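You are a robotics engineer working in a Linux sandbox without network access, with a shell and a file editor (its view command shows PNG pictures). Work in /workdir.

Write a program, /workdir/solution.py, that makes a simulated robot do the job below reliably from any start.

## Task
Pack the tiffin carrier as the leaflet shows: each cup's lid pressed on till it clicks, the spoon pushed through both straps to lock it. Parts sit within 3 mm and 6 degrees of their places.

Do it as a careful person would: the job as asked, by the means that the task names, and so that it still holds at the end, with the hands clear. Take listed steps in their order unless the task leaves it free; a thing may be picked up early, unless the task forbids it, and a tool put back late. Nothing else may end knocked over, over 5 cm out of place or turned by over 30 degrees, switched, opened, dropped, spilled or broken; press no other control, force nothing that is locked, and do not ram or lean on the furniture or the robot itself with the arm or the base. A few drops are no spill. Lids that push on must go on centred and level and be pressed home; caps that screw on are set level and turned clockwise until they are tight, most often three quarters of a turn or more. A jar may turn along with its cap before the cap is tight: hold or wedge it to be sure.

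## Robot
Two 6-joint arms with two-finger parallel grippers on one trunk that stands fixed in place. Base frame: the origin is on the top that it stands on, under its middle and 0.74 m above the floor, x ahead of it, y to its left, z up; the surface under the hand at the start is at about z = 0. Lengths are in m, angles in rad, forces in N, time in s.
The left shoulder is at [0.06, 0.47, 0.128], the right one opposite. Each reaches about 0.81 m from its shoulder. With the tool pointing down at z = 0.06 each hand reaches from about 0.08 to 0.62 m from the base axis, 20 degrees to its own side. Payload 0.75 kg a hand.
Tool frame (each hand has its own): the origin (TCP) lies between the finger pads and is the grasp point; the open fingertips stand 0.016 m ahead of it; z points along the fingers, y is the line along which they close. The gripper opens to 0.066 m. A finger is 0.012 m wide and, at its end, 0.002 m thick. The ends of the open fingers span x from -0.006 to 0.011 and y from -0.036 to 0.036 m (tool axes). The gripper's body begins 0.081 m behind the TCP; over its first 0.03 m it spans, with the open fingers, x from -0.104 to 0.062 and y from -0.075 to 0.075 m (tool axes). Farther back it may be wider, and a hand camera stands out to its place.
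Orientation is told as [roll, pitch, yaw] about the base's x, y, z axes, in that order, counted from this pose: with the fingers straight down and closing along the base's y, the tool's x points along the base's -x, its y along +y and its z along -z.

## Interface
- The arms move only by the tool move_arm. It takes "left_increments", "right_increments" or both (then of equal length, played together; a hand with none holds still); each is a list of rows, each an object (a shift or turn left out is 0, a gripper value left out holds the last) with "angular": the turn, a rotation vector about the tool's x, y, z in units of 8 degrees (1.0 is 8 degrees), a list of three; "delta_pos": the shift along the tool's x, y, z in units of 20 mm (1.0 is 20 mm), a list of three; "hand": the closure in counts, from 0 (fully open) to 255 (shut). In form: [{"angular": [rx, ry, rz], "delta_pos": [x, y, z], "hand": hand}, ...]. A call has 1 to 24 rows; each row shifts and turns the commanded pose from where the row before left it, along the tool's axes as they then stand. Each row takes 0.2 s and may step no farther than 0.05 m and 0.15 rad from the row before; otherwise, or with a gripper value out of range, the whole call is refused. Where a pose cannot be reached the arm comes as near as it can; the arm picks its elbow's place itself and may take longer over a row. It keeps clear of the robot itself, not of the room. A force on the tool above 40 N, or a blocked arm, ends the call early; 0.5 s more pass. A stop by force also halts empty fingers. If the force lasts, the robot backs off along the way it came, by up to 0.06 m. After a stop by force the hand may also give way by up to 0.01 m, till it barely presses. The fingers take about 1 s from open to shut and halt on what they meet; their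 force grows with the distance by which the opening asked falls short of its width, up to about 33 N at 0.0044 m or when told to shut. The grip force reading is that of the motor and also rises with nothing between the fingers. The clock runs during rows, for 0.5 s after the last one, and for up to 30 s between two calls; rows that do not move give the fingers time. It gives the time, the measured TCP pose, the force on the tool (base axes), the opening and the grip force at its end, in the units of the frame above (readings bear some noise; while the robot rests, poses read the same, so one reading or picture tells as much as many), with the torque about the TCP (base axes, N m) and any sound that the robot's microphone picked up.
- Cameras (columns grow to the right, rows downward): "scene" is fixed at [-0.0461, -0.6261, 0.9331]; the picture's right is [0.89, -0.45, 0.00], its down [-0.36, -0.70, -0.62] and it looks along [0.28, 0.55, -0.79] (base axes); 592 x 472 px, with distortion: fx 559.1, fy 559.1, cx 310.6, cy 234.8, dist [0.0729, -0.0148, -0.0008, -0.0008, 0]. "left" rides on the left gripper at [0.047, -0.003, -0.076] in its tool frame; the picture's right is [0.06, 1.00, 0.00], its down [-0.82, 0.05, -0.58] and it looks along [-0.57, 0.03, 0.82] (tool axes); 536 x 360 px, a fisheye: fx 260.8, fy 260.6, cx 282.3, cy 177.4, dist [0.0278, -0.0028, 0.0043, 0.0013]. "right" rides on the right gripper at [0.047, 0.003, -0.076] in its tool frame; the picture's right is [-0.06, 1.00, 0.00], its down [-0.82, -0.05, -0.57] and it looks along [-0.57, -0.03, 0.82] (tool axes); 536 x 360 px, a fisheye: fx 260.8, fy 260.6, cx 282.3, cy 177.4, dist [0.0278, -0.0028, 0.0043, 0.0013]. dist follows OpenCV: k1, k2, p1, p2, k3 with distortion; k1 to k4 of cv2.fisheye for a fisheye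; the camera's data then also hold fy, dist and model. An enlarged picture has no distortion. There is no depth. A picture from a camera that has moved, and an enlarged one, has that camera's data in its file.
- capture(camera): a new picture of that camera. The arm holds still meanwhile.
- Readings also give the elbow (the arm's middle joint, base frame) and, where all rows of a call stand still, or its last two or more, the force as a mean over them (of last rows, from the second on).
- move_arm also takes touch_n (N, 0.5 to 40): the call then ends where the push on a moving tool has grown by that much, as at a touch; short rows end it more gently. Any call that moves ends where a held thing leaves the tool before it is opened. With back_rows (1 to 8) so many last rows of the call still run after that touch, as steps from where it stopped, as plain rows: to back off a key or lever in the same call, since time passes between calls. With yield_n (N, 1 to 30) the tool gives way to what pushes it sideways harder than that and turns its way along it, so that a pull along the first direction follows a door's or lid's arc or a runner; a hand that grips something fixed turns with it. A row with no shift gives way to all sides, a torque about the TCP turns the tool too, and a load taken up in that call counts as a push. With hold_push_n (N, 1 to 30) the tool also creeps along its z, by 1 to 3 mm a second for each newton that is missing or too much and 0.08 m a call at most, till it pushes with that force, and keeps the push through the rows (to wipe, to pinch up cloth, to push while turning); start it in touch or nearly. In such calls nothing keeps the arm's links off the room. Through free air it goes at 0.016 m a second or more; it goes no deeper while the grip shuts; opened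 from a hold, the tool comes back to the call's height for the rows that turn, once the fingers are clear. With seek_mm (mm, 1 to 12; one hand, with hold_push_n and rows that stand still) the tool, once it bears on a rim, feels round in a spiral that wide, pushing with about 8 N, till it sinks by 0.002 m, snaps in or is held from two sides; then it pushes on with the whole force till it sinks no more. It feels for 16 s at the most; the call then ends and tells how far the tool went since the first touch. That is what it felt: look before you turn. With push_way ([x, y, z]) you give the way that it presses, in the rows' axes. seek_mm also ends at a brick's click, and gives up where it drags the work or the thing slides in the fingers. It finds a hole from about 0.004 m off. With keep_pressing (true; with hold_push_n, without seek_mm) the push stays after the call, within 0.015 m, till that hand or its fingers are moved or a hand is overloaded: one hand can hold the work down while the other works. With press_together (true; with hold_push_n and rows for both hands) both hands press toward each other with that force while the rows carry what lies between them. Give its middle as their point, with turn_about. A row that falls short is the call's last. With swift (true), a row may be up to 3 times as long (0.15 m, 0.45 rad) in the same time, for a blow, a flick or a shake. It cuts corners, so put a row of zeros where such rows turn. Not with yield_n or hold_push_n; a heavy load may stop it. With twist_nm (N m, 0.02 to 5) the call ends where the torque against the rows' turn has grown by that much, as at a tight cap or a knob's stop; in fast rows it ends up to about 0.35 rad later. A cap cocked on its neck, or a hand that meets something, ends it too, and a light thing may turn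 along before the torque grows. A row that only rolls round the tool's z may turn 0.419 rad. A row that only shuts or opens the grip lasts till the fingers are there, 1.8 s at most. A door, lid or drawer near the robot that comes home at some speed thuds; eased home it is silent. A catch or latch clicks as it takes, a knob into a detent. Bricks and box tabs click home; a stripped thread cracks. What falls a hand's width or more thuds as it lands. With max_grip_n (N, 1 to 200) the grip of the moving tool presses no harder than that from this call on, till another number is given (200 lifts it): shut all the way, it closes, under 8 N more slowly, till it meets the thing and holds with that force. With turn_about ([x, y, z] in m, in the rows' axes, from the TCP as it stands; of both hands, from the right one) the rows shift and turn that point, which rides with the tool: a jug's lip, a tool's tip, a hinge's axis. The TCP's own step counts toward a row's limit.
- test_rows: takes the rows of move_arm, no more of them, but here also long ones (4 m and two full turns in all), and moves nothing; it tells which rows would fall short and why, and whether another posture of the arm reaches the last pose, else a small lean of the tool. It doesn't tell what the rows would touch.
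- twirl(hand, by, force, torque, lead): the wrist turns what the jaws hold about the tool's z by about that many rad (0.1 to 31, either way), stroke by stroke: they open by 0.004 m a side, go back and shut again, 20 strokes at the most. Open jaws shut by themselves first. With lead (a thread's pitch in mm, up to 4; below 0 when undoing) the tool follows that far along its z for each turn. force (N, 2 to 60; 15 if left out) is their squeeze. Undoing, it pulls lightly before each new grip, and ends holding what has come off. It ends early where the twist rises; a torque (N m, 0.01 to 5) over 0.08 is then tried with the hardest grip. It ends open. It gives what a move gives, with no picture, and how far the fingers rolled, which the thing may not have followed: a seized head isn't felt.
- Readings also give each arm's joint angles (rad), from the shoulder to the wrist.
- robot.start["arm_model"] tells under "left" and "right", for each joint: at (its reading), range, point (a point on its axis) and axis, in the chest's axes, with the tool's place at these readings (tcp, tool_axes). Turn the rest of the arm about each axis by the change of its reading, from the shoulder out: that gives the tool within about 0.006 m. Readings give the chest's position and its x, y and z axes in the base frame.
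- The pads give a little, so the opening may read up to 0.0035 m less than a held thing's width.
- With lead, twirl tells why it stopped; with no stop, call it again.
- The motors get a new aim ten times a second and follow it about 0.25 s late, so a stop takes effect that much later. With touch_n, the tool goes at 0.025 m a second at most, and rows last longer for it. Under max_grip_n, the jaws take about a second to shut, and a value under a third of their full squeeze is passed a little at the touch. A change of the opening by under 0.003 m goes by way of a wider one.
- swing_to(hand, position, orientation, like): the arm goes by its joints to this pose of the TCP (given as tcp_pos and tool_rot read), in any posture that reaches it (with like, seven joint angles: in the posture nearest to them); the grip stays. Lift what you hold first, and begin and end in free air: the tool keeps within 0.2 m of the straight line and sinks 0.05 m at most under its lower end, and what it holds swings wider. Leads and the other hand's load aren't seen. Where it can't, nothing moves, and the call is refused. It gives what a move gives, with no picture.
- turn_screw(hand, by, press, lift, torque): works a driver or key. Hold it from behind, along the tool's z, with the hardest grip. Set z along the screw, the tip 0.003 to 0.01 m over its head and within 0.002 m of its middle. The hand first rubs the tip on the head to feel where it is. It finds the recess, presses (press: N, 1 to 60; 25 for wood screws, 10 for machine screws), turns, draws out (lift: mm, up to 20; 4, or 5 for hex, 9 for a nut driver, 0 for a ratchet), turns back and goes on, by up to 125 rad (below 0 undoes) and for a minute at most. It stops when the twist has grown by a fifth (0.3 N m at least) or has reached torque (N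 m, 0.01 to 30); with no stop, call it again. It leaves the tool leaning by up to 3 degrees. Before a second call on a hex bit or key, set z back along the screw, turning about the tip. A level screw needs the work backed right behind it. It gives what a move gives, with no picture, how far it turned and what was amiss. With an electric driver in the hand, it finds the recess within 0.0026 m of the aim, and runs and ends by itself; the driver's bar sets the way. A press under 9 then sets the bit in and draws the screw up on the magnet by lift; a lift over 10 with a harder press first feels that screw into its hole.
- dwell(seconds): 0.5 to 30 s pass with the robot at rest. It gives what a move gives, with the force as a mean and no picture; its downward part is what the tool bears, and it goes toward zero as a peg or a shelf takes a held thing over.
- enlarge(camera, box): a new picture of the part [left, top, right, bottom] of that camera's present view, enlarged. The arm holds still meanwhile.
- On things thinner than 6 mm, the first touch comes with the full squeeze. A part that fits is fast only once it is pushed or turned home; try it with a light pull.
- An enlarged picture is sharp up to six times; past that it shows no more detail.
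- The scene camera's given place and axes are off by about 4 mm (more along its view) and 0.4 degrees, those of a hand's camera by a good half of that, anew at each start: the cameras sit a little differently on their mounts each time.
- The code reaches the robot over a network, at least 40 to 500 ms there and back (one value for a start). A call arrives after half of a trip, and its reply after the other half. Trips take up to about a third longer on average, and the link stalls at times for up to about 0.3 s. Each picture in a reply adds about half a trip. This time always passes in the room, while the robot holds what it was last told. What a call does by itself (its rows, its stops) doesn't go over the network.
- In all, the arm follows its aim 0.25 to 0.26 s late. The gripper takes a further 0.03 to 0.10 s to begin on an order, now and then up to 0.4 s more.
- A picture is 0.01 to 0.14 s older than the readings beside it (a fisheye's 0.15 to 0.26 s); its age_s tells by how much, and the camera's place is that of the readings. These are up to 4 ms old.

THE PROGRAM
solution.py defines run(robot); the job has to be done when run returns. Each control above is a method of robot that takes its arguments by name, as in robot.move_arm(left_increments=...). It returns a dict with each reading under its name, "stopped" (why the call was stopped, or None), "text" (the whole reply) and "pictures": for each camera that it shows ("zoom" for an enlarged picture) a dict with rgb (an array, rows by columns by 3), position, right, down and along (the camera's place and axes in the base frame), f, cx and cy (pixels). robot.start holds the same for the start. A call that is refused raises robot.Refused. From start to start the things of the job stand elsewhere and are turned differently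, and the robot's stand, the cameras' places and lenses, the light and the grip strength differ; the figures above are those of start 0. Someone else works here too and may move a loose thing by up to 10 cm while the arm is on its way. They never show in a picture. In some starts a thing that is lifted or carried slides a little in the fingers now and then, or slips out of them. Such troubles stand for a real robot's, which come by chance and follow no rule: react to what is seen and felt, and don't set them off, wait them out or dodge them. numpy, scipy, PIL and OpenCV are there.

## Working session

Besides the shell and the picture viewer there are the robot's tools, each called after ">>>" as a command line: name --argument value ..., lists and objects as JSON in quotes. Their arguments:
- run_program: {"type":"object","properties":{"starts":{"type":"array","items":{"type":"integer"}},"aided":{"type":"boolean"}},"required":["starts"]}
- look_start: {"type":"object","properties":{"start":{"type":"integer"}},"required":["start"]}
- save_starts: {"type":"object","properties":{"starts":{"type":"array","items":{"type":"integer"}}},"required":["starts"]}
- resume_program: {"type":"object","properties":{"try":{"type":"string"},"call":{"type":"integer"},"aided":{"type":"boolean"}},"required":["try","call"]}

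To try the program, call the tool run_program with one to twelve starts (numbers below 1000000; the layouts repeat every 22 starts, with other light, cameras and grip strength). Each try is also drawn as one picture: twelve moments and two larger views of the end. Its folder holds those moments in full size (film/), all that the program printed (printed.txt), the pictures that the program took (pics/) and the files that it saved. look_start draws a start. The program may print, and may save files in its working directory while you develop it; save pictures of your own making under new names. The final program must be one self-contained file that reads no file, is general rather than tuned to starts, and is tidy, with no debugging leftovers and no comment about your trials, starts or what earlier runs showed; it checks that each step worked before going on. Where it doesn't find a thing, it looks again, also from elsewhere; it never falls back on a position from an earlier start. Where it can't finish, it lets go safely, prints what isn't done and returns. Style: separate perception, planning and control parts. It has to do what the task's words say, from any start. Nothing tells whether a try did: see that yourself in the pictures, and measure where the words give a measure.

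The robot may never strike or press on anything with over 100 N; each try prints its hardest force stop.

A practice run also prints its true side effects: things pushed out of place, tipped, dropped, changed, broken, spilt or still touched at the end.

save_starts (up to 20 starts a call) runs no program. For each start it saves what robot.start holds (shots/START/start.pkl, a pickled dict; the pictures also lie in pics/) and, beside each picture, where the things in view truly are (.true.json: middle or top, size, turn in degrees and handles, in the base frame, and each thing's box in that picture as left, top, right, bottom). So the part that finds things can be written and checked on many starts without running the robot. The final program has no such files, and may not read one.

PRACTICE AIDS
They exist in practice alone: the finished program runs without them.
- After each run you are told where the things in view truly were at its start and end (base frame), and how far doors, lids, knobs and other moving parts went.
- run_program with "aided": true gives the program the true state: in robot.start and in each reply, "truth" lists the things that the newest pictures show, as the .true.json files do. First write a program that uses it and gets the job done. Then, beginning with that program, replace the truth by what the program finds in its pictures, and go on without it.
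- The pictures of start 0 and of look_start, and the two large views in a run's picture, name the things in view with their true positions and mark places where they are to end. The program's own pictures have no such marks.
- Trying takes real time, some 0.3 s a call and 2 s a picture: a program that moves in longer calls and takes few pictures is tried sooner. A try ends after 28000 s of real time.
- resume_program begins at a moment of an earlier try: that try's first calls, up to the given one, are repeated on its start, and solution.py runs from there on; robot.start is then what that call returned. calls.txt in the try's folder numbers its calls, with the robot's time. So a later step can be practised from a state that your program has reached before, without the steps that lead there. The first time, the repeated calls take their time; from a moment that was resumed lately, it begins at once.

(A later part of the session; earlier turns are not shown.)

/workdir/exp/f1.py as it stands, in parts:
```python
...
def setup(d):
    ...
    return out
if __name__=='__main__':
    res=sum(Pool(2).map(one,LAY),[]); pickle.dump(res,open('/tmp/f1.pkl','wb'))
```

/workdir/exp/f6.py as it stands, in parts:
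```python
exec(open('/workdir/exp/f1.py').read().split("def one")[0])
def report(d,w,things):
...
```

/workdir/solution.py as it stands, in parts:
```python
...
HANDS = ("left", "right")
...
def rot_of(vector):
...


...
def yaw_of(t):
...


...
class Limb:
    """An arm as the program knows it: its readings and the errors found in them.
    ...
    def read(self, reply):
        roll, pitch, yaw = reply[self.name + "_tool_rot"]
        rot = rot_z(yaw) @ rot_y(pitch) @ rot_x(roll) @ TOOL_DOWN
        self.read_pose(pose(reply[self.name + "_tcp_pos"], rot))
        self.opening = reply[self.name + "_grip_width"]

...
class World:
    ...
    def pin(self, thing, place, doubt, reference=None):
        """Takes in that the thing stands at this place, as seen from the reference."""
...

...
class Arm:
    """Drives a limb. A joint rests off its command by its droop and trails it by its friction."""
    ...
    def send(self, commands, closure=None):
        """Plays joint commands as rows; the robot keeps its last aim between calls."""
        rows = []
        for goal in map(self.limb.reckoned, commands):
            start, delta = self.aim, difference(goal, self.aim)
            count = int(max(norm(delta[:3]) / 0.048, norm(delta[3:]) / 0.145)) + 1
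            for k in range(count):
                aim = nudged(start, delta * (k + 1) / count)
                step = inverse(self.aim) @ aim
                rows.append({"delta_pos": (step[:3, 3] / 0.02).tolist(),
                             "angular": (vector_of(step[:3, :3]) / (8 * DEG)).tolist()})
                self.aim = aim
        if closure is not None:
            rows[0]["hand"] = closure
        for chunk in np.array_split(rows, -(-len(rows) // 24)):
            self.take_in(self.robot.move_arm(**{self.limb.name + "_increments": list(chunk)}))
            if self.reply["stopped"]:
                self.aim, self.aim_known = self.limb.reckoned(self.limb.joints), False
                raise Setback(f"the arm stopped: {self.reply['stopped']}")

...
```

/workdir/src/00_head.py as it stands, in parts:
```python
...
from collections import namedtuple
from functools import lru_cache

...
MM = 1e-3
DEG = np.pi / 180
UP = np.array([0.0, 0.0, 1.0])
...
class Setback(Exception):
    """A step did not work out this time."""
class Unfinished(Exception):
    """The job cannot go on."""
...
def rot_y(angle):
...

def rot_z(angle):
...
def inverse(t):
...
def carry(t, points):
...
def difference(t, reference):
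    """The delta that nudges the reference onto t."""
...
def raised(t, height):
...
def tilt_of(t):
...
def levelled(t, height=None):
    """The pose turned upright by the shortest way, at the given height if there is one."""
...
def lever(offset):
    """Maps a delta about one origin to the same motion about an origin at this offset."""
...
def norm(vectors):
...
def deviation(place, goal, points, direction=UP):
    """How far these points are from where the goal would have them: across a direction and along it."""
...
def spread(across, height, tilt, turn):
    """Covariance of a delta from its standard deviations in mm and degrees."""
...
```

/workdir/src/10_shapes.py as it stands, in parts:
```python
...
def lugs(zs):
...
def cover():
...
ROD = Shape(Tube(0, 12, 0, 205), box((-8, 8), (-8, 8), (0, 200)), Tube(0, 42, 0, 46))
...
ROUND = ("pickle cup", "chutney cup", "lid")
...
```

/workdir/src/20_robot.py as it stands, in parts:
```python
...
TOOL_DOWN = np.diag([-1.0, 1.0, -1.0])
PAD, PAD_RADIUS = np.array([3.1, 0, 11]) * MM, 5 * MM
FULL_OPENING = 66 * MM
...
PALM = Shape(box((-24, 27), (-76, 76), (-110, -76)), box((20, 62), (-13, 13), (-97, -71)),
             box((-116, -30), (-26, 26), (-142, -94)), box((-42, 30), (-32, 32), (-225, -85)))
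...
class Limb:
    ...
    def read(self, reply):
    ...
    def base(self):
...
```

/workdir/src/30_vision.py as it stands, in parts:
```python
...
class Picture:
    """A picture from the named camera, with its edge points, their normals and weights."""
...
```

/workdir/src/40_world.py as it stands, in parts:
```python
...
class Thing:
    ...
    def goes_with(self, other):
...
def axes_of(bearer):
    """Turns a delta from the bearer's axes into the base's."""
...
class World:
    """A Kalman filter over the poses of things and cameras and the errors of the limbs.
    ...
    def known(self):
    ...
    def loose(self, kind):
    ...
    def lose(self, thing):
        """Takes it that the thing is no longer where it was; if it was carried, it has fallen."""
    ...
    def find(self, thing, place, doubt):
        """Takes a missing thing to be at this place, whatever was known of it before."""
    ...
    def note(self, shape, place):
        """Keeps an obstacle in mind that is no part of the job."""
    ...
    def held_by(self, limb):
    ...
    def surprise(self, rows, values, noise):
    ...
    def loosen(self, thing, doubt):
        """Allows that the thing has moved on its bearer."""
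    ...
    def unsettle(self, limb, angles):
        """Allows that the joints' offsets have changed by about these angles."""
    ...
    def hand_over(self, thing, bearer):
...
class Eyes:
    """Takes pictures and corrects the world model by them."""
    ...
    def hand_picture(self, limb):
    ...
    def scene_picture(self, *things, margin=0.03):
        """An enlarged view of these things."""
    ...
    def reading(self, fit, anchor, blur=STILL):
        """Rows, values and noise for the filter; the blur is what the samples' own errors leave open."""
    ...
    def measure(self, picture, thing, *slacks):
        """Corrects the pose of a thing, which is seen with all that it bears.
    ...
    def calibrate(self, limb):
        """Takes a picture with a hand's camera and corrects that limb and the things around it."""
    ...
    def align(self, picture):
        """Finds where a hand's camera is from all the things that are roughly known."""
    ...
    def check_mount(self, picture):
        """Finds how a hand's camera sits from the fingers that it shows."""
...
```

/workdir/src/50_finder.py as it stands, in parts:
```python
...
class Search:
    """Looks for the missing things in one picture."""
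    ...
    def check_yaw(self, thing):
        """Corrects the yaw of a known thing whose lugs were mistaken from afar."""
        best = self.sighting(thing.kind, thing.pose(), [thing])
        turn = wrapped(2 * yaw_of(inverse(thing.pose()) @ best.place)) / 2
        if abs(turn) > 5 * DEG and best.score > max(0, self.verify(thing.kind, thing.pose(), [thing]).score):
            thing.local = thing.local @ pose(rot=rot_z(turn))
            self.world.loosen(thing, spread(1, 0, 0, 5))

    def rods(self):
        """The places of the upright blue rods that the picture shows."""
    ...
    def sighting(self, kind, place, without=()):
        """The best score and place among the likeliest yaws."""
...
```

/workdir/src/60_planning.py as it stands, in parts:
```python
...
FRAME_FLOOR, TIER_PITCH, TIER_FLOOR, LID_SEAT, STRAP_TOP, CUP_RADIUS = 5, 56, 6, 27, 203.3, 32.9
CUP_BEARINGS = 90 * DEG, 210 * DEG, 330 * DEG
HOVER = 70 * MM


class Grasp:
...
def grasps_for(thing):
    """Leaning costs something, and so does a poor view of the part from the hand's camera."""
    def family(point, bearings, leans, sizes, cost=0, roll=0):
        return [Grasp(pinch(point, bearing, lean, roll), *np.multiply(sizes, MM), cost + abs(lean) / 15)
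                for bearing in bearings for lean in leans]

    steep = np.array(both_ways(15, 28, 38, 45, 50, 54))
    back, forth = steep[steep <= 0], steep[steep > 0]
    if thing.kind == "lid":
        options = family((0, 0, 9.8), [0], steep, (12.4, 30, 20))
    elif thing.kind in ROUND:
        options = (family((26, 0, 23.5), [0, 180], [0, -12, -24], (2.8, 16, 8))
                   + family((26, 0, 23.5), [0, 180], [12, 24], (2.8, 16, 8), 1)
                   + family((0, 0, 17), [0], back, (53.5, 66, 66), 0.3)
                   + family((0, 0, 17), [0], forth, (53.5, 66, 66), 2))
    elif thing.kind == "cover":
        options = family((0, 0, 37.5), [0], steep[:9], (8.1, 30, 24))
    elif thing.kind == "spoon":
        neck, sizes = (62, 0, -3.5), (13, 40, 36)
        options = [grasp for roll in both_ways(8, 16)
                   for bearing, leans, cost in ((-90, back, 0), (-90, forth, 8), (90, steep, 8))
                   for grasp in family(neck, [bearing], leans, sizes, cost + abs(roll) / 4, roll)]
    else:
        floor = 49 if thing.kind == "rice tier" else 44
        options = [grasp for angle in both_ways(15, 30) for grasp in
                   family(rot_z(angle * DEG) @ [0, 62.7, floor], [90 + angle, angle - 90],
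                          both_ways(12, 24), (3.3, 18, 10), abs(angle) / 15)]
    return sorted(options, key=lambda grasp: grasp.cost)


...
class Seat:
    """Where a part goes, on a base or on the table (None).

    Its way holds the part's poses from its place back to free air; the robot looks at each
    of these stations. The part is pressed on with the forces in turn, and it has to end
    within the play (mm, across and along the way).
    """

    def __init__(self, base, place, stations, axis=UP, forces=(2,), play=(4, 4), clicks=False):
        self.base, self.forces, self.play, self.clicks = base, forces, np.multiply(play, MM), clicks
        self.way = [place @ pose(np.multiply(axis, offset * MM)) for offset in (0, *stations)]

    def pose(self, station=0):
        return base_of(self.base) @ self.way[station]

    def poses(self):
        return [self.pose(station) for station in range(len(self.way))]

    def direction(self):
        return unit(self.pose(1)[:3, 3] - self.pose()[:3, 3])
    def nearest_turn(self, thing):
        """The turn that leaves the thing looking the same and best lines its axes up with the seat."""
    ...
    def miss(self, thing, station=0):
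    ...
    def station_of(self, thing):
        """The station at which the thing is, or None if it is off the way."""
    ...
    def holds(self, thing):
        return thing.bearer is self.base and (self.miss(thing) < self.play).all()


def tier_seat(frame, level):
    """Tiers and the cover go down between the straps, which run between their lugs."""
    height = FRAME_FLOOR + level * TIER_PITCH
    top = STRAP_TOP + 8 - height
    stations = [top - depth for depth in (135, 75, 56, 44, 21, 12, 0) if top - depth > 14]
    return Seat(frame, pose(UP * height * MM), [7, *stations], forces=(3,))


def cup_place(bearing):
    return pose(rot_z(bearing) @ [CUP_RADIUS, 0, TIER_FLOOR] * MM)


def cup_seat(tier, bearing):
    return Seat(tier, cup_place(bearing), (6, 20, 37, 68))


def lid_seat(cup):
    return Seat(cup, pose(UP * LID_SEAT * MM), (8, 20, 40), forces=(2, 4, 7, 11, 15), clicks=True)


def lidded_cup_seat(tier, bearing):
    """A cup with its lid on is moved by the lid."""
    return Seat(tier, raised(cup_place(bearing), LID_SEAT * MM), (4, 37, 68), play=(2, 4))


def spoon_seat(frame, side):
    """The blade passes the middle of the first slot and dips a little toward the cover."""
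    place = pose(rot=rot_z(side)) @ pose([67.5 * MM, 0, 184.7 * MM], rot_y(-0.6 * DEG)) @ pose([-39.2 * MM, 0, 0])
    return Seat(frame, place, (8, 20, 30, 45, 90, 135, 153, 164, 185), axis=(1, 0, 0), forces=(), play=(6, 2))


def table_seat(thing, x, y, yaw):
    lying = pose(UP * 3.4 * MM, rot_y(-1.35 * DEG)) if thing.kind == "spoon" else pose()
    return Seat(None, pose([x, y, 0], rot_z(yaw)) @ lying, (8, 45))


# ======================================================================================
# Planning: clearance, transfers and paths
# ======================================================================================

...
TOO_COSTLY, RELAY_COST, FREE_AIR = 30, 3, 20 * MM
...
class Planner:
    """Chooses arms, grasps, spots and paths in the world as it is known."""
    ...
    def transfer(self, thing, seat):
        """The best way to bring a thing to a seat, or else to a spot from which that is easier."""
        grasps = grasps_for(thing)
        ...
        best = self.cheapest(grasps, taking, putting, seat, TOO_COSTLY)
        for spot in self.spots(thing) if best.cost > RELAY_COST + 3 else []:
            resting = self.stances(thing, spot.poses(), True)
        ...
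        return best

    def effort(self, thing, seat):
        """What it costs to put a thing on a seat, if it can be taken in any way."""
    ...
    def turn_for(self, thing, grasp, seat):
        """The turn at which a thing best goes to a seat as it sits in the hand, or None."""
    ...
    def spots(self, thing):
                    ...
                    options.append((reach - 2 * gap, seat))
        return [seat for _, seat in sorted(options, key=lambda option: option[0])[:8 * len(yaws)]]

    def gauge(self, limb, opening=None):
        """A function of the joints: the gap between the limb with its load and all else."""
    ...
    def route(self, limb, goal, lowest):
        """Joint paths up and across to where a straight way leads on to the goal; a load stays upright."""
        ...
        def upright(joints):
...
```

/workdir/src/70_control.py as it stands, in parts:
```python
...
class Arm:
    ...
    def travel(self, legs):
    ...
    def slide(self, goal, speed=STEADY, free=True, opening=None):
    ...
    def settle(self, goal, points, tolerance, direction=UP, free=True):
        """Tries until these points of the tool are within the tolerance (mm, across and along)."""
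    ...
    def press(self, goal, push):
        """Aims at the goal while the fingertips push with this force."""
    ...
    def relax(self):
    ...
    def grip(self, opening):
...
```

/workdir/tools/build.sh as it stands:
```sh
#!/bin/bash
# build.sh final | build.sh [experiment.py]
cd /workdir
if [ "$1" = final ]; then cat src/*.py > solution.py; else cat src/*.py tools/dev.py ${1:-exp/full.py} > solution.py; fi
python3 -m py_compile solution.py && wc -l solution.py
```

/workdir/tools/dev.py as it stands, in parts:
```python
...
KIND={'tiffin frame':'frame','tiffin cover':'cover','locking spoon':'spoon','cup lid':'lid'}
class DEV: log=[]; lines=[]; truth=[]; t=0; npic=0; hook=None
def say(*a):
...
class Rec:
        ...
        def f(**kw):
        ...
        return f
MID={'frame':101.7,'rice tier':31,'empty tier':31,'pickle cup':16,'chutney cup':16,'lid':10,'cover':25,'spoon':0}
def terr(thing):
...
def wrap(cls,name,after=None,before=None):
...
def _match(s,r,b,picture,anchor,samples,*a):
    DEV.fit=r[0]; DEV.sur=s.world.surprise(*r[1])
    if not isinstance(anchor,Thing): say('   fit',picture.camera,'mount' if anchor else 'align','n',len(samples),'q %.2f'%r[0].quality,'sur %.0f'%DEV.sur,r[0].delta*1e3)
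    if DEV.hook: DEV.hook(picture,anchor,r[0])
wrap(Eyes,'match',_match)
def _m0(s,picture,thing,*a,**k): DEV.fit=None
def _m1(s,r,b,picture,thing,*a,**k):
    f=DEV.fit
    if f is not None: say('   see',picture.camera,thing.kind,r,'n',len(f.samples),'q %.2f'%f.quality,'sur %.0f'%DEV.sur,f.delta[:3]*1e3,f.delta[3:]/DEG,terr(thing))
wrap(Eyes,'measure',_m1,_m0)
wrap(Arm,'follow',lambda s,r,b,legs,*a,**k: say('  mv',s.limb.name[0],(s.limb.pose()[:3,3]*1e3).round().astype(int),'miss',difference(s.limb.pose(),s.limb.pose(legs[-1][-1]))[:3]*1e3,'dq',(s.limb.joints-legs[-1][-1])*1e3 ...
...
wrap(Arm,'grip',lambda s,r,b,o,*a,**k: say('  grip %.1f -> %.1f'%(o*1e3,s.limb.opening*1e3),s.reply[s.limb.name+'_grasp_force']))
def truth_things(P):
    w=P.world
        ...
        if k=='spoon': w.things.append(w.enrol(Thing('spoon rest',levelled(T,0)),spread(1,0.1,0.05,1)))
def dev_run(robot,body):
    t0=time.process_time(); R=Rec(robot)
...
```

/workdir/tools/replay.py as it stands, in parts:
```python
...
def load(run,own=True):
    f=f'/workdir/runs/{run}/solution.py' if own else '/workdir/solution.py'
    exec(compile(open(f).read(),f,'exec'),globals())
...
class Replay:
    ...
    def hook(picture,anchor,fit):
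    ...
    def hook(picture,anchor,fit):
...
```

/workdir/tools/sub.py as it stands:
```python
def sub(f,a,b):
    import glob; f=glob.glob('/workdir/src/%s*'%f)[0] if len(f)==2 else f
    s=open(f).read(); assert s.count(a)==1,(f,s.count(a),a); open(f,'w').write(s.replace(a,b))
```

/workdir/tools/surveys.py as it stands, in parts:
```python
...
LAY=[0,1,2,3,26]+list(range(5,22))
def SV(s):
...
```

```bash
cd /workdir && cat > src/55_tracker.py <<'E'
# ======================================================================================
# Perception: keeping track of things that may have moved
# ======================================================================================

SLID, NUDGED, TIPPED = spread(2, 0.1, 0.1, 0.5), spread(3, 0.1, 0.1, 3), spread(3, 2, 2.5, 3)
SHOVED, MOVED = spread(12, 0.1, 0.1, 8), spread(45, 0.1, 0.1, 15)


def slip_of(thing):
    """How far a held thing may slide and turn between the pads."""
    shift = lever(thing.pose()[:3, 3] - carry(thing.bearer.pose(), PAD)) @ axes_of(thing.bearer)
    return shift @ np.diag(np.square([2 * MM, 0.5 * MM, 2 * MM, 4 * DEG, 4 * DEG, 2.5 * DEG])) @ shift.T


def distance(thing, place):
    return norm(thing.pose()[:2, 3] - place[:2, 3])


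class Tracker:
    """Checks that things are where the world model has them."""

    def __init__(self, eyes):
        self.eyes, self.world = eyes, eyes.world
        self.frame = next(thing for thing in self.world.missing if thing.kind == "frame")

    def take_stock(self, picture):
        """Refines the known things by a picture, and finds missing ones in it."""
        for thing in sorted(self.world.known(), key=lambda t: distance(t, picture.read_pose)):
            if thing.bearer is None:
                self.eyes.measure(picture, thing)
        Search(self.eyes, picture).run()

    def review(self, picture, place, without):
        """Checks the things around a place; one that is not seen counts as moved if it shows up elsewhere."""
        world = self.world
        unseen = [thing for thing in world.known()
                  if thing.bearer is None and thing not in (without, self.frame) and distance(thing, place) < 0.15
                  and self.eyes.measure(picture, thing, NUDGED) is False]
        if unseen:
            world.missing += unseen
            Search(self.eyes, picture).run()
            world.missing = [thing for thing in world.missing if thing not in unseen]

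    def recognise(self, picture, thing):
        """Makes sure of a thing that is about to be taken; the scene camera has the second word."""
        eyes = self.eyes
        if not (eyes.measure(picture, thing, NUDGED, SHOVED) or eyes.measure(eyes.scene_picture(thing), thing, NUDGED)):
            self.world.lose(thing)
            raise Setback("it is not where it was")

    def check_frame(self, *pictures):
        """Follows the frame with all that is in it; tells whether it seems to stand upright."""
        world, frame = self.world, self.frame
        before, seen = frame.pose(), []
        for picture in pictures:
            slacks = [NUDGED] if any(seen) else [NUDGED, TIPPED, SHOVED, MOVED]
            seen.append(self.eyes.measure(picture, frame, *slacks))
        tilt, gone = tilt_of(frame.pose()), False in seen and not any(seen)
        if tilt > 0.2 * DEG:
            world.loosen(frame, TIPPED)
            world.pin(frame, levelled(frame.pose(), 0), spread(50, 0.1, 0.05, 50))
        if gone and not any(thing.bearer is frame for thing in world.things):
            world.lose(frame)
            raise Setback("the frame is not where it was")
        if distance(frame, before) > 15 * MM:
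            raise Setback("the frame has been moved")
        return tilt < 1.2 * DEG and not gone

    def neighbours(self, thing, seat):
        """The other parts that sit in the frame at about the seat's height."""
        return [part for part in self.world.things
                if part is not self.frame and part.goes_with(self.frame) and not part.goes_with(thing)
                and part.bearer.kind != "lid" and abs(part.pose()[2, 3] - seat.pose()[2, 3]) < 40 * MM]

    def watch(self, limb, thing, seat):
        """Looks with two cameras at a thing near its seat; tells whether both are seen and in order."""
        eyes = self.eyes
        near = eyes.hand_picture(limb)
        far = eyes.scene_picture(thing, self.frame) if seat.base else eyes.scene_picture(thing)
        slack = slip_of(thing) if thing.bearer is limb else TIPPED
        seen = eyes.measure(near, thing, slack, 9 * slack)
        steady = seat.base is None or self.check_frame(far, near)
        seen = eyes.measure(far, thing, slack) or seen
        for part, picture in itertools.product(self.neighbours(thing, seat) if seat.base else [], (near, far)):
            eyes.measure(picture, part, SLID)
        return bool(seen and steady)

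    def see_off(self, limb, thing, seat):
        """Looks at a thing that was let go; if it stands about level on its support, it does so exactly."""
        world = self.world
        world.loosen(thing, TIPPED / 4)
        for part in [self.frame, *self.neighbours(thing, seat)] if seat.base else []:
            world.loosen(part, SLID / 9)
        if not (self.watch(limb, thing, seat) or self.watch(limb, thing, seat)):
            raise Setback("it is not seen where it was put")
        thing.local = thing.local @ seat.nearest_turn(thing)
        if seat.forces and seat.miss(thing)[1] < 4 * MM:
            world.pin(thing, seat.pose(), spread(50, 0.3, 0.15, 50), seat.base)


E
cat > src/80_job.py <<'E'
# ======================================================================================
# The job: handling one thing
# ======================================================================================

SAFE_HEIGHT = 0.31
FINGERTIPS = np.array([PAD + [0, 0.01, 0], PAD - [0, 0.01, 0]])


def view(x, y, yaw, lean=0):
    return pose([x, y, SAFE_HEIGHT], rot_z(yaw * DEG) @ rot_y(lean * DEG) @ TOOL_DOWN)


RESTS = {"left": view(0.30, 0.47, 20), "right": view(0.06, -0.88, -90)}
VIEWS = [("left", RESTS["left"]), ("right", view(0.28, -0.46, 100, 10)), ("right", view(0.36, -0.33, 35, 10)),
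         ("left", view(0.24, 0.27, -105, 10)), ("left", view(0.36, 0.25, -20)), ("left", view(0.25, 0.45, 115, 10))]


class Handler:
    """Takes things and puts them down, looking before and after each step."""

    def __init__(self, robot):
        self.world = World(robot.start)
        self.eyes, self.planner = Eyes(robot, self.world), Planner(self.world)
        self.tracker = Tracker(self.eyes)
        self.arms = {limb: Arm(robot, self.world, limb) for limb in self.world.limbs.values()}
        self.limb, self.grasp = self.world.limbs["left"], None

    @property
    def arm(self):
        return self.arms[self.limb]

    def lift(self, limb):
        rise = self.planner.rise(limb)
        if rise:
            self.arms[limb].slide(raised(limb.pose(), rise))

    def approach(self, limb, goal, lowest=0):
        """Takes the tool through free air to where a straight way leads on to the goal."""
        self.lift(limb)
        self.arms[limb].travel(self.planner.route(limb, goal, lowest))

    def park(self, *limbs):
        for limb in limbs:
            if deviation(limb.pose(), RESTS[limb.name], PALM.skin).max() > 0.04:
                self.approach(limb, RESTS[limb.name], SAFE_HEIGHT)

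    def survey(self, wanted, least=0):
        """Looks over the table from ever more places, until the wanted things are found."""
        world = self.world
        self.park(self.limb, *self.arms)
        overview = self.eyes.overview()
        self.tracker.take_stock(overview)
        for place in Search(self.eyes, overview).rods():
            world.note(ROD, place)
        for count, (opening, (name, goal)) in enumerate(itertools.product((FULL_OPENING, 5 * MM), VIEWS)):
            limb = world.limbs[name]
            if count >= least and not set(wanted) & set(world.missing):
                break
            with suppress(Setback):
                self.approach(limb, goal, SAFE_HEIGHT)
                if not world.held_by(limb) and abs(limb.opening - opening) > 3 * MM:
                    self.arms[limb].grip(opening)
                picture = self.eyes.calibrate(limb)
                self.tracker.take_stock(picture)
                for place in Search(self.eyes, picture).rods() if name == "right" else []:
                    world.note(ROD, place)

    def seek(self, thing):
        """Looks for a missing thing near where it was, and then all over the table."""
        eyes, world = self.eyes, self.world
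        if thing in world.things:
            Search(eyes, eyes.hand_picture(self.limb)).run()
        if thing in world.things and thing in world.missing:
            Search(eyes, eyes.scene_picture(thing, margin=0.14)).run()
        if thing in world.missing:
            self.survey([thing])
        if thing in world.missing:
            raise Unfinished(f"the {thing.kind} is nowhere to be seen")

    def take(self, thing, transfer):
        def above(height):
            return raised(thing.pose() @ grasp.tool, height)

        self.park(*(limb for limb in self.arms if limb is not transfer.limb))
        limb, grasp = self.limb, self.grasp = transfer.limb, transfer.grasp
        arm, eyes, tracker = self.arm, self.eyes, self.tracker
        thing.local = thing.local @ transfer.turn
        hover = above(HOVER)
        self.approach(limb, hover)
        if norm(difference(limb.pose(), hover)[:3]) > 25 * MM:
            tracker.check_frame(eyes.scene_picture(tracker.frame, margin=0.08))
            arm.slide(hover, FAST / 2)
        if self.planner.gauge(limb, FULL_OPENING)(limb.joints) > FREE_AIR / 2:
            arm.grip(FULL_OPENING)
        picture = eyes.calibrate(limb)
        Search(eyes, picture).check_yaw(thing)
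        tracker.recognise(picture, thing)
        tracker.review(picture, hover, thing)
        if deviation(above(HOVER), hover, FINGERTIPS).max() > 15 * MM:
            raise Setback("it has been moved")
        arm.slide(above(27 * MM), opening=grasp.opening)
        tracker.recognise(eyes.hand_picture(limb), thing)
        arm.settle(above(25 * MM), FINGERTIPS, (2.5, 6))
        arm.slide(above(3 * MM))
        arm.settle(above(0), FINGERTIPS, (1, 1.5))
        arm.grip(0)
        if abs(limb.opening - grasp.width) > min(3 * MM, 0.6 * grasp.width):
            arm.grip(grasp.opening)
            self.world.loosen(thing, NUDGED)
            raise Setback("the fingers missed it")
        self.world.hand_over(thing, limb)
        self.world.loosen(thing, slip_of(thing) + spread(1, 1, 1, 1))

    def check_hold(self, thing):
        if self.limb.opening < 0.45 * self.grasp.width:
            self.world.lose(thing)
            raise Setback("it has slipped out of the fingers")

    def deliver(self, thing, seat):
        """Carries what is held to a seat and presses it on; unless it has to click, it is let go there."""
        station = seat.station_of(thing)
        if station is None:
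            self.lift(self.limb)
            self.check_hold(thing)
            self.eyes.measure(self.eyes.hand_picture(self.limb), thing, slip_of(thing), 9 * slip_of(thing))
            turn, station = self.planner.turn_for(thing, self.grasp, seat), len(seat.way) - 1
            if turn is None:
                raise Setback("it cannot be put there as it sits in the hand")
            thing.local = thing.local @ inverse(turn)
            self.approach(self.limb, seat.pose(station) @ inverse(thing.local))
        else:
            thing.local = thing.local @ seat.nearest_turn(thing)
        self.arm.clicked = False
        self.lead_in(thing, seat, station)
        self.press_on(thing, seat)
        if seat.then:
            self.world.loosen(seat.base, SLID)
            self.world.pin(thing, seat.pose(), spread(0.2, 0.4, 0.5, 50), seat.base)
            self.world.hand_over(seat.base, thing)
        else:
            self.let_go(thing, seat)

    def lead_in(self, thing, seat, station):
        """Leads what is held from station to station; where it snags or slides, it goes back by one."""
        limb, arm = self.limb, self.arm
        for _ in range(len(seat.way) + 10):
            if seat.then and arm.clicked:
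                return
            self.check_hold(thing)
            if self.tracker.watch(limb, thing, seat) and (seat.miss(thing, station) < 4.5 * MM).all():
                arm.settle(seat.pose(station) @ inverse(thing.local), carry(thing.local, thing.shape.skin),
                           seat.aims[station], seat.direction(), free=station > 0)
                if station == 0:
                    return
                station -= 1
            else:
                station = min(station + 1, len(seat.way) - 1)
            arm.slide(seat.pose(station) @ inverse(thing.local), 1.5 * SLOW, free=station > 0)
        raise Setback("it does not go in")

    def press_on(self, thing, seat):
        arm, goal = self.arm, seat.pose() @ inverse(thing.local)
        for force in seat.forces:
            arm.press(goal, -UP * force)
            if arm.clicked:
                break
        if seat.then and not arm.clicked:
            arm.slide(seat.pose(2) @ inverse(thing.local))
            self.world.loosen(seat.base, SLID)
            raise Setback("it did not click")
        if seat.forces:
            arm.relax()

    def let_go(self, thing, seat):
        self.world.hand_over(thing, seat.base)
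        self.arm.grip(self.grasp.release)
        self.arm.slide(raised(self.limb.pose(), 45 * MM))
        self.tracker.see_off(self.limb, thing, seat)

    def spot_for(self, thing):
        """A free spot on the table for a thing as it sits in the hand, or None."""
        spots = self.planner.spots(thing)
        return next((spot for spot in spots if self.planner.turn_for(thing, self.grasp, spot) is not None), None)

    def fill(self, seat, thing):
        """Brings a thing to its seat; after a setback it goes on from how things then stand."""
        spot, setbacks = None, 0
        for _ in range(18):
            seat = seat.then if seat.then and seat.base.bearer is thing else seat
            try:
                if self.tracker.frame in self.world.missing:
                    self.seek(self.tracker.frame)
                elif thing in self.world.missing:
                    self.seek(thing)
                elif thing.bearer is self.limb:
                    if setbacks:
                        self.arm.grip(0)
                        self.check_hold(thing)
                    self.deliver(thing, (self.spot_for(thing) if setbacks > 2 else spot) or seat)
                elif seat.holds(thing):
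                    return
                else:
                    transfer = self.planner.transfer(thing, seat)
                    self.take(thing, transfer)
                    spot, setbacks = None if transfer.seat is seat else transfer.seat, 0
            except Setback as setback:
                print(f"{thing.kind}: {setback}")
                setbacks += 1
        raise Unfinished(f"the {thing.kind} could not be brought to its place")

    def withdraw(self):
        """Sets down what is still held and takes both hands away."""
        for _ in range(3):
            with suppress(Setback):
                thing = self.world.held_by(self.limb)
                spot = thing and self.spot_for(thing)
                if spot:
                    self.deliver(thing, spot)
                self.park(self.limb, *self.arms)


# ======================================================================================
# The job: the leaflet's steps
# ======================================================================================

class Packer:
    """Packs the carrier from the bottom up."""

    def __init__(self, handler):
        self.handler, self.world, self.frame = handler, handler.world, handler.tracker.frame
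        self.to_do = ["rice tier", "empty tier", *["pickle cup"] * 3, *["lid"] * 3,
                      "empty tier", *["chutney cup"] * 3, *["lid"] * 3, "cover", "spoon"]

    def pick(self, kind):
        if not self.world.loose(kind):
            self.handler.seek(next(thing for thing in self.world.missing if thing.kind == kind))
        return min(self.world.loose(kind), key=lambda thing: distance(thing, self.frame.pose()))

    def put_next(self, seat):
        thing = self.pick(self.to_do[0])
        self.handler.fill(seat, thing)
        self.to_do.pop(0)
        return thing

    def lock_side(self):
        """The frame looks the same from both ends; the spoon's bowl goes where the arms reach better."""
        spoon = self.pick("spoon")
        return min((0, np.pi), key=lambda side: self.handler.planner.effort(spoon, spoon_seat(self.frame, side)))

    def pack(self):
        self.handler.survey(list(self.world.missing), least=2)
        self.pick("frame")
        self.put_next(tier_seat(self.frame, 0))
        side = self.lock_side()
        bearings = np.add(CUP_BEARINGS, side)
        for level in (1, 2):
            dish = self.put_next(tier_seat(self.frame, level))
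            cups = [self.put_next(cup_seat(dish, bearing)) for bearing in bearings]
            for cup, bearing in zip(cups, bearings):
                self.put_next(lid_seat(cup, dish, bearing))
        self.put_next(tier_seat(self.frame, 3))
        self.put_next(spoon_seat(self.frame, side))


def run(robot):
    handler = Handler(robot)
    packer = Packer(handler)
    try:
        packer.pack()
    except (Setback, Unfinished) as reason:
        print(f"Not finished: {reason}. Not packed: {', '.join(packer.to_do)}.")
    handler.withdraw()
E
cat > /tmp/e.py <<'E'
exec(open('/workdir/tools/sub.py').read())
sub('00','from functools','from contextlib import suppress\nfrom functools')
sub('60','''    of these stations. The part is pressed on with the forces in turn, and it has to end
    within the play (mm, across and along the way).
    """

    def __init__(self, base, place, stations, axis=UP, forces=(2,), play=(4, 4), clicks=False):
        self.base, self.forces, self.play, self.clicks = base, forces, np.multiply(play, MM), clicks
        self.way = [place @ pose(np.multiply(axis, offset * MM)) for offset in (0, *stations)]
''','''    of these stations, and has an aim for how near it comes (mm, across and along the way).
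    The part is pressed on with the forces in turn and has to end within the play. A part
    that clicks onto its base then goes on to another seat, and takes the base along.
    """

    def __init__(self, base, place, stations, axis=UP, forces=(2,), play=(4, 4), then=None):
        self.base, self.forces, self.play, self.then = base, forces, np.multiply(play, MM), then
        self.way = [place @ pose(np.multiply(axis, offset * MM)) for offset in stations]
        self.aims = list(stations.values())
''')
sub('60','return thing.bearer is self.base and (self','return thing.bearer is self.base and not self.then and (self')
sub('60','HOVER = 70 * MM\n','HOVER = 70 * MM\nFINE, FAIR = (1.2, 2.5), (2.2, 4)\n')
s=open('/workdir/src/60_planning.py').read()
a=s.index('def tier_seat('); b=s.index('# ====',a)
s=s[:a]+'''def tier_seat(frame, level):
    """Tiers and the cover go down between the straps, which run between their lugs."""
    height = FRAME_FLOOR + level * TIER_PITCH
    top = STRAP_TOP + 8 - height
    stations = {top - depth: FAIR for depth in (135, 75, 56, 44, 21, 12, 0) if top - depth > 14}
    return Seat(frame, pose(UP * height * MM), {0: FAIR, 7: FAIR, **stations}, forces=(3,))


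def cup_place(bearing):
    return pose(rot_z(bearing) @ [CUP_RADIUS, 0, TIER_FLOOR] * MM)


def cup_seat(dish, bearing):
    return Seat(dish, cup_place(bearing), {0: FINE, 6: FINE, 20: FAIR, 37: FAIR, 68: FAIR})


def lid_seat(cup, dish, bearing):
    """Once the lid is on, the cup is set right by it."""
    closed = Seat(dish, raised(cup_place(bearing), LID_SEAT * MM), {0: FINE, 5: FINE, 37: FAIR, 68: FAIR},
                  play=(2.2, 4))
    return Seat(cup, pose(UP * LID_SEAT * MM), {0: (2.2, 4.5), 8: FINE, 20: FAIR, 40: FAIR},
                forces=(4, 7, 11, 15), then=closed)


def spoon_seat(frame, side):
    """The blade passes the middle of the first slot and dips a little toward the cover."""
    line = pose(rot=rot_z(side)) @ pose([67.5 * MM, 0, 184.7 * MM], rot_y(-0.6 * DEG))
    guided = 3, 4
    stations = {0: (3.5, 0.9), 8: guided, 20: guided, 30: FAIR, 45: FAIR, 90: guided, 135: guided, 153: guided,
                163: FINE, 185: FAIR}
    return Seat(frame, line @ pose([-39.2 * MM, 0, 0]), stations, axis=(1, 0, 0), forces=(), play=(7, 2.2))


def table_seat(thing, x, y, yaw):
    lying = pose(UP * 3.4 * MM, rot_y(-1.35 * DEG)) if thing.kind == "spoon" else pose()
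    return Seat(None, pose([x, y, 0], rot_z(yaw)) @ lying, {0: (4, 4), 8: (4, 4), 45: (4, 4)})


'''+s[b:]
s=s.replace('''sorted(options, key=lambda option: option[0])[:8 * len(yaws)]]''','''sorted(options, key=lambda option: option[0])]''')
s=s.replace('''for spot in self.spots(thing) if best.cost''','''for spot in self.spots(thing)[:8 if thing.kind in ROUND else 60] if best.cost''')
open('/workdir/src/60_planning.py','w').write(s)
sub('50','''        best = self.sighting(thing.kind, thing.pose(), [thing])
''','''        if thing.kind in SWEPT_YAWS or thing.kind in ROUND or thing.bearer:
            return
        best = self.sighting(thing.kind, thing.pose(), [thing])
''')
# dev tools
sub('/workdir/tools/dev.py',"""    DEV.fit=r[0]; DEV.sur=s.world.surprise(*r[1])
    if not isinstance(anchor,Thing): say('   fit',picture.camera,'mount' if anchor else 'align','n',len(samples),'q %.2f'%r[0].quality,'sur %.0f'%DEV.sur,r[0].delta*1e3)
    if DEV.hook: DEV.hook(picture,anchor,r[0])
""","""    if DEV.fit is None or r.quality>DEV.fit.quality+0.03: DEV.fit=r; DEV.sur=s.world.surprise(*s.reading(r,anchor))
    DEV.qs.append(round(r.quality*100))
    if not isinstance(anchor,Thing):
        say('   fit',picture.camera,'mount' if anchor else 'align','n',len(samples),'q %.2f'%r.quality,'sur %.0f'%s.world.surprise(*s.reading(r,anchor)),r.delta*1e3)
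        if DEV.hook: DEV.hook(picture,anchor,r)
""")
sub('/workdir/tools/dev.py',"hook=None","hook=None; fit=None; qs=[]; marks=[]")
sub('/workdir/tools/dev.py',"**k): DEV.fit=None","**k): DEV.fit=None; DEV.qs=[]")
sub('/workdir/tools/dev.py',"""'q %.2f'%f.quality,'sur %.0f'%DEV.sur,f.delta[:3]*1e3,f.delta[3:]/DEG,terr(thing))
""","""'q','/'.join(map(str,DEV.qs)),'sur %.0f'%DEV.sur,f.delta[:3]*1e3,f.delta[3:]/DEG,terr(thing))
    if f is not None and DEV.hook: DEV.hook(picture,thing,f)
""")
sub('/workdir/tools/dev.py',"'spoon':0}","'spoon':-2.6}")
s=open('/workdir/tools/dev.py').read()
a=s.index('def truth_things'); b=s.index('def dev_run')
s=s[:a]+'''def desc(thing,tr):
    T=thing.pose()@tr.turn@tr.grasp.tool
    return '%s at %s by %s cost %.1f/%.1f w %.0f lean %.0f%s'%(thing.kind,(thing.pose()[:2,3]*1e3).round(),tr.limb.name,tr.cost,tr.grasp.cost,tr.grasp.width*1e3,np.arcsin(T[2,0])/DEG,'' if tr.seat.base else ' RELAY %s'%(tr.seat.pose()[:2,3]*1e3).round())
wrap(Planner,'transfer',lambda s,r,b,thing,seat: say('== plan',desc(thing,r),'cpu %.0f'%(time.process_time()-b)),lambda *a: time.process_time())
def _w(s,r,b,limb,thing,seat):
    d=difference(inverse(seat.pose())@thing.pose()@seat.nearest_turn(thing),pose())
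    tip=' tip %s'%(carry(inverse(s.frame.pose())@thing.pose(),[-.119,0,0])*1e3) if thing.kind=='spoon' else ''
    say('  AT',thing.kind,r,d[:3]*1e3,d[3:]/DEG,tip)
wrap(Tracker,'watch',_w)
_init=Setback.__init__
def _sb(s,*a): _init(s,*a); say('** SETBACK',*a)
Setback.__init__=_sb
def truth_things(w):
    for t in DEV.truth:
        k=KIND.get(t['name'],t['name'])
        thing=next((m for m in w.missing if m.kind==k),None)
        if thing: w.find(thing,pose(t['centre'][:2]+[0.0162 if k=='spoon' else 0],rot_z(t['yaw']*DEG)),spread(1,0.1,0.05,1))
'''+s[b:]
open('/workdir/tools/dev.py','w').write(s)
open('/workdir/exp/full.py','w').write('''body=run
def run(robot): dev_run(robot,body)
''')
E
python3 /tmp/e.py && tools/build.sh
cat > tools/worlds.py <<'E'
# caches what the survey finds on each layout, for the kinematic stand-in
exec(open('/workdir/exp/f1.py').read().split("def one")[0])
def one(s):
    d=SV(s); w,e=setup(d); T=Tracker(e); pic=Picture(d['mosaic'],'scene'); T.take_stock(pic)
    r0=Search(e,pic).rods(); r1=[]
    for p in r0: w.note(ROD,p)
    for k in (0,4,5,3,2):
        rep,name,data=d['views'][k]
        for l in w.limbs.values(): l.read(rep); w.unsettle(l,np.full(6,.002))
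        pic=Picture(data,name); e.check_mount(pic); e.align(pic); T.take_stock(pic)
        if name=='right':
            r1.append(sorted((p[:2,3]*1e3).round().astype(int).tolist()[::-1] for p in Search(e,pic).rods()))
            for p in Search(e,pic).rods(): w.note(ROD,p)
    pickle.dump(dict(start=d['start'],things=[(t.kind,t.pose()) for t in w.things],rods=[p for sh,p in w.clutter if sh is ROD]),open(f'/tmp/world{s}.pkl','wb'))
    print(s,[t.kind for t in w.missing],'z %.1f'%(w.loose('spoon')[0].pose()[2,3]*1e3),str([sorted((p[:2,3]*1e3).round().astype(int).tolist()[::-1] for p in r0)]+r1).replace(' ',''),flush=True)
if __name__=='__main__': Pool(2).map(one,[int(a) for a in sys.argv[1:]] or LAY,1)
E
export OMP_NUM_THREADS=1 OPENBLAS_NUM_THREADS=1; time python3 tools/worlds.py
```

```text
2110 solution.py
1 [] z 12.0 [[],[],[]]
0 [] z 13.2 [[[-412,231],[-364,222]],[[-349,201]],[]]
2 [] z 15.9 [[[-472,234],[-412,237],[-364,225]],[],[]]
3 ['empty tier'] z 14.1 [[[-271,225],[-217,225]],[[-208,213]],[]]
26 [] z 15.4 [[[-268,234]],[[-400,204],[-349,210],[-307,216],[-253,213]],[[-250,198]]]
5 [] z 14.1 [[],[[-346,189]],[]]
6 [] z 13.3 [[[-469,231],[-412,231],[-367,219]],[],[]]
7 [] z 13.1 [[[-415,237],[-367,228]],[],[]]
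8 [] z 13.2 [[],[[-292,210],[-208,219]],[[-193,201]]]
10 [] z 12.7 [[[-412,231],[-367,222]],[[-349,198]],[]]
9 ['cover'] z 14.1 [[],[[-259,213]],[]]
12 [] z 12.6 [[[-316,231],[-262,231],[-208,231],[-166,219]],[[-136,204]],[[-139,195]]]
11 ['empty tier'] z 14.4 [[],[[-241,213],[-187,213]],[]]
13 [] z 13.5 [[],[],[]]
14 [] z 14.9 [[[-373,225],[-319,228],[-268,225]],[[-301,210],[-259,216]],[]]
15 [] z 13.4 [[],[[-304,213],[-247,213]],[]]
16 [] z 15.5 [[[-379,228],[-325,234],[-274,225],[-220,225]],[[-247,210],[-211,216]],[[-196,195]]]
17 [] z 16.2 [[[-460,213]],[],[]]
18 [] z 13.8 [[[-427,228],[-370,231]],[],[]]
19 [] z 12.5 [[],[[-349,195]],[]]
20 [] z 16.4 [[[-355,225]],[],[]]
21 [] z 13.7 [[[-250,228],[-202,225],[-160,219]],[[-247,213],[-151,213]],[[-145,210]]]
real	1m52.160s
user	3m39.950s
sys	0m1.402s
```

```bash
cd /workdir && sed -i 's/view(0.30, 0.47, 20)/view(0.30, 0.47, 35)/' src/80_job.py && tools/build.sh && cat > tools/fake.py <<'E'
# a kinematic stand-in for the robot: tests the planning and catches plain bugs before a real try
import sys,pickle,json,numpy as np
exec(compile(open('/workdir/solution.py').read(),'solution.py','exec'))
from scipy.spatial.transform import Rotation as Rot
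from multiprocessing import Pool
class Fake:
    class Refused(Exception): pass
    def __init__(s,n):
        s.d=pickle.load(open(f'/tmp/world{n}.pkl','rb')); s.start=s.d['start']; s.start.pop('truth',0)
        s.truth=pickle.load(open(f'/tmp/sv{n}.pkl','rb'))['truth']
        s.T={h:Limb(h,s.start).pose() for h in HANDS}; s.w={h:0.066 for h in HANDS}; s.t=0
    def rep(s):
        r=dict(s.start,pictures={},stopped=None,text='time',time=s.t)
        for h in HANDS:
            r[h+'_tcp_pos']=s.T[h][:3,3].tolist(); r[h+'_tool_rot']=Rot.from_matrix(s.T[h][:3,:3]@TOOL_DOWN).as_euler('xyz').tolist(); r[h+'_grip_width']=s.w[h]
        return r
    def swing_to(s,**k): return s.rep()
    def move_arm(s,**k):
        json.dumps(k); s.t+=1
        for h in HANDS:
            rows=k.get(h+'_increments',[]); assert len(rows)<=24
            for r in rows:
                d=np.array(r.get('delta_pos',[0,0,0]))*.02; a=np.array(r.get('angular',[0,0,0]))*8*DEG; assert norm(d)<=.05 and norm(a)<=.15
                s.T[h]=s.T[h]@pose(d,rot_of(a)); s.t+=.2
                if 'hand' in r: s.w[h]=.066*(1-r['hand']/255) or G['H'].grasp.width
        return s.rep()
G={}
Arm.command=lambda s,j,w,push=None: j
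_press=Arm.press
def press(s,*a): _press(s,*a); s.clicked=True
Arm.press=press
Eyes.hand_picture=Eyes.scene_picture=Eyes.calibrate=Eyes.overview=lambda *a,**k: None
Eyes.measure=lambda *a,**k: True
class Search:
    def __init__(s,*a): pass
    def __getattr__(s,n): return lambda *a: []
def stock(s,picture):
    w=s.world
    if w.things: return
    for k,T in G['R'].d['things']:
        if k=='spoon': T[2,3]=.0162
        w.find(next(m for m in w.missing if m.kind==k),T,spread(1,.1,.05,1))
    for m in list(w.missing):
        for t in G['R'].truth:
            T=pose(t['centre'][:2]+[0],rot_z(t['yaw']*DEG))
            if KIND.get(t['name'],t['name'])==m.kind and m in w.missing and all(distance(x,T)>.04 for x in w.things): w.find(m,T,spread(1,.1,.05,1)); say('added',m.kind,T[:2,3]*1e3)
    for p in G['R'].d['rods']: w.note(ROD,p)
    say('== frame',(s.frame.pose()[:2,3]*1e3).round(),round(yaw_of(s.frame.pose())/DEG))
Tracker.take_stock=stock
_hi=Handler.__init__
def hi(s,r): _hi(s,r); G['H']=s
Handler.__init__=hi
def one(n):
    DEV.lines=[]; DEV.log=[]; G['R']=Fake(n); run(G['R'])
    open(f'/tmp/fake{n}.txt','w').write('\n'.join(DEV.lines)+'\n')
    return n
if __name__=='__main__':
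    Pool(2).map(one,[int(a) for a in sys.argv[1:]] or [0,1,2,3,26]+list(range(5,22)),1)
E
export OMP_NUM_THREADS=1 OPENBLAS_NUM_THREADS=1; time python3 tools/fake.py 0 10; grep -hv "  mv\|  grip\|  AT\|  press" /tmp/fake0.txt /tmp/fake10.txt | cut -c1-160
```

```text
2110 solution.py
  5    13 == frame [370. 160.] 13
  8    24 == plan rice tier at [143. 313.] by left cost 0.4/0.0 w 3 lean 0 cpu 0
 31    81 == plan empty tier at [329. 337.] by left cost 0.3/0.0 w 3 lean -0 cpu 0
 53   130 == plan pickle cup at [148. 117.] by left cost 3.3/0.8 w 3 lean -12 cpu 1
 71   175 == plan pickle cup at [155.   5.] by left cost 2.5/1.6 w 3 lean -24 cpu 1
 90   223 == plan pickle cup at [  84. -140.] by left cost 3.2/1.6 w 3 lean -24 cpu 1
109   271 == plan lid at [240.   6.] by left cost 1.2/0.0 w 12 lean -0 cpu 0
131   323 == plan lid at [ 191. -115.] by left cost 2.2/1.0 w 12 lean -15 cpu 0
150   368 == plan lid at [ 431. -204.] by right cost 4.8/0.0 w 12 lean 0 RELAY [180.  -0.] cpu 1
168   416 == plan lid at [180.   0.] by left cost 1.8/1.0 w 12 lean -15 cpu 0
190   476 == plan empty tier at [545. 534.] by left cost 0.3/0.0 w 3 lean -0 cpu 0
212   526 == plan chutney cup at [439.  22.] by left cost 2.3/0.8 w 3 lean -12 cpu 0
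230   569 == plan chutney cup at [410. -69.] by left cost 3.6/1.6 w 3 lean -24 cpu 0
249   612 == plan chutney cup at [ 346. -162.] by right cost 4.4/0.0 w 3 lean -0 RELAY [140.  -0.] cpu 2
267   659 == plan chutney cup at [140.   0.] by left cost 1.4/0.0 w 3 lean -0 cpu 0
288   716 == plan lid at [ 373. -300.] by right cost 3.8/0.0 w 12 lean 0 RELAY [180.  -0.] cpu 1
306   763 == plan lid at [180.   0.] by left cost 0.4/0.0 w 12 lean -0 cpu 0
328   820 == plan lid at [ 603. -252.] by right cost 5.3/1.0 w 12 lean -15 RELAY [180.  -0.] cpu 1
347   870 == plan lid at [180.   0.] by left cost 0.5/0.0 w 12 lean -0 cpu 0
369   927 == plan lid at [ 101. -260.] by right cost 3.9/0.0 w 12 lean 0 RELAY [180.  -0.] cpu 1
388   980 == plan lid at [180.   0.] by left cost 0.4/0.0 w 12 lean 0 cpu 0
410  1037 == plan cover at [319. 518.] by left cost 0.2/0.0 w 8 lean 0 cpu 0
429  1080 == plan spoon at [ 504. -155.] by right cost 4.2/0.0 w 13 lean -0 RELAY [300.  -0.] cpu 2
447  1127 == plan spoon at [300.   0.] by left cost 0.9/0.0 w 13 lean 1 cpu 0
472  1197 cpu 24
  5    12 == frame [372. 125.] 96
  8    23 == plan rice tier at [206. 306.] by left cost 0.4/0.0 w 3 lean 0 cpu 0
 32    84 == plan empty tier at [426. 299.] by left cost 0.5/0.0 w 3 lean 0 cpu 0
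 57   148 == plan pickle cup at [246. -11.] by left cost 3.5/1.8 w 3 lean 12 cpu 1
 76   195 == plan pickle cup at [397. -72.] by left cost 4.2/1.6 w 3 lean -24 cpu 1
 96   244 == plan pickle cup at [143. 159.] by left cost 3.1/1.6 w 3 lean -24 cpu 1
115   289 == plan lid at [130.  -4.] by left cost 1.2/0.0 w 12 lean -0 cpu 0
134   333 == plan lid at [ 287. -190.] by left cost 5.7/3.0 w 12 lean -45 cpu 1
153   379 == plan lid at [ 632. -136.] by right cost 7.9/2.5 w 12 lean -38 RELAY [180.  40.] cpu 1
173   436 == plan lid at [180.  40.] by left cost 2.1/1.0 w 12 lean -15 cpu 0
196   499 == plan empty tier at [509. 495.] by left cost 0.3/0.0 w 3 lean -0 cpu 0
220   558 == plan chutney cup at [507.  29.] by left cost 4.0/1.6 w 3 lean -24 cpu 0
238   601 == plan chutney cup at [ 392. -163.] by right cost 3.5/0.0 w 3 lean 0 RELAY [140.  -0.] cpu 1
256   650 == plan chutney cup at [140.   0.] by left cost 0.5/0.0 w 3 lean -0 cpu 0
278   709 == plan chutney cup at [ 379. -259.] by right cost 5.0/0.0 w 3 lean 0 RELAY [180.  -0.] cpu 3
295   754 == plan chutney cup at [180.   0.] by left cost 1.9/0.0 w 3 lean -0 cpu 1
316   811 == plan lid at [ 292. -279.] by right cost 3.8/0.0 w 12 lean 0 RELAY [180.  -0.] cpu 1
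335   862 == plan lid at [180.   0.] by left cost 0.3/0.0 w 12 lean -0 cpu 0
358   921 == plan lid at [ 595. -231.] by right cost 6.0/1.0 w 12 lean -15 RELAY [180.  -0.] cpu 1
375   967 == plan lid at [180.   0.] by left cost 1.2/1.0 w 12 lean -15 cpu 0
397  1025 == plan lid at [  54. -170.] by left cost 3.1/1.9 w 12 lean -28 cpu 1
418  1075 == plan cover at [280. 514.] by left cost 1.2/1.0 w 8 lean -15 cpu 0
437  1117 == plan spoon at [ 512. -173.] by right cost 4.3/0.0 w 13 lean 0 RELAY [260.  -0.] cpu 2
455  1165 == plan spoon at [260.   0.] by left cost 0.8/0.0 w 13 lean 1 cpu 0
482  1240 cpu 28
real	0m28.636s
user	0m52.149s
sys	0m0.067s
```

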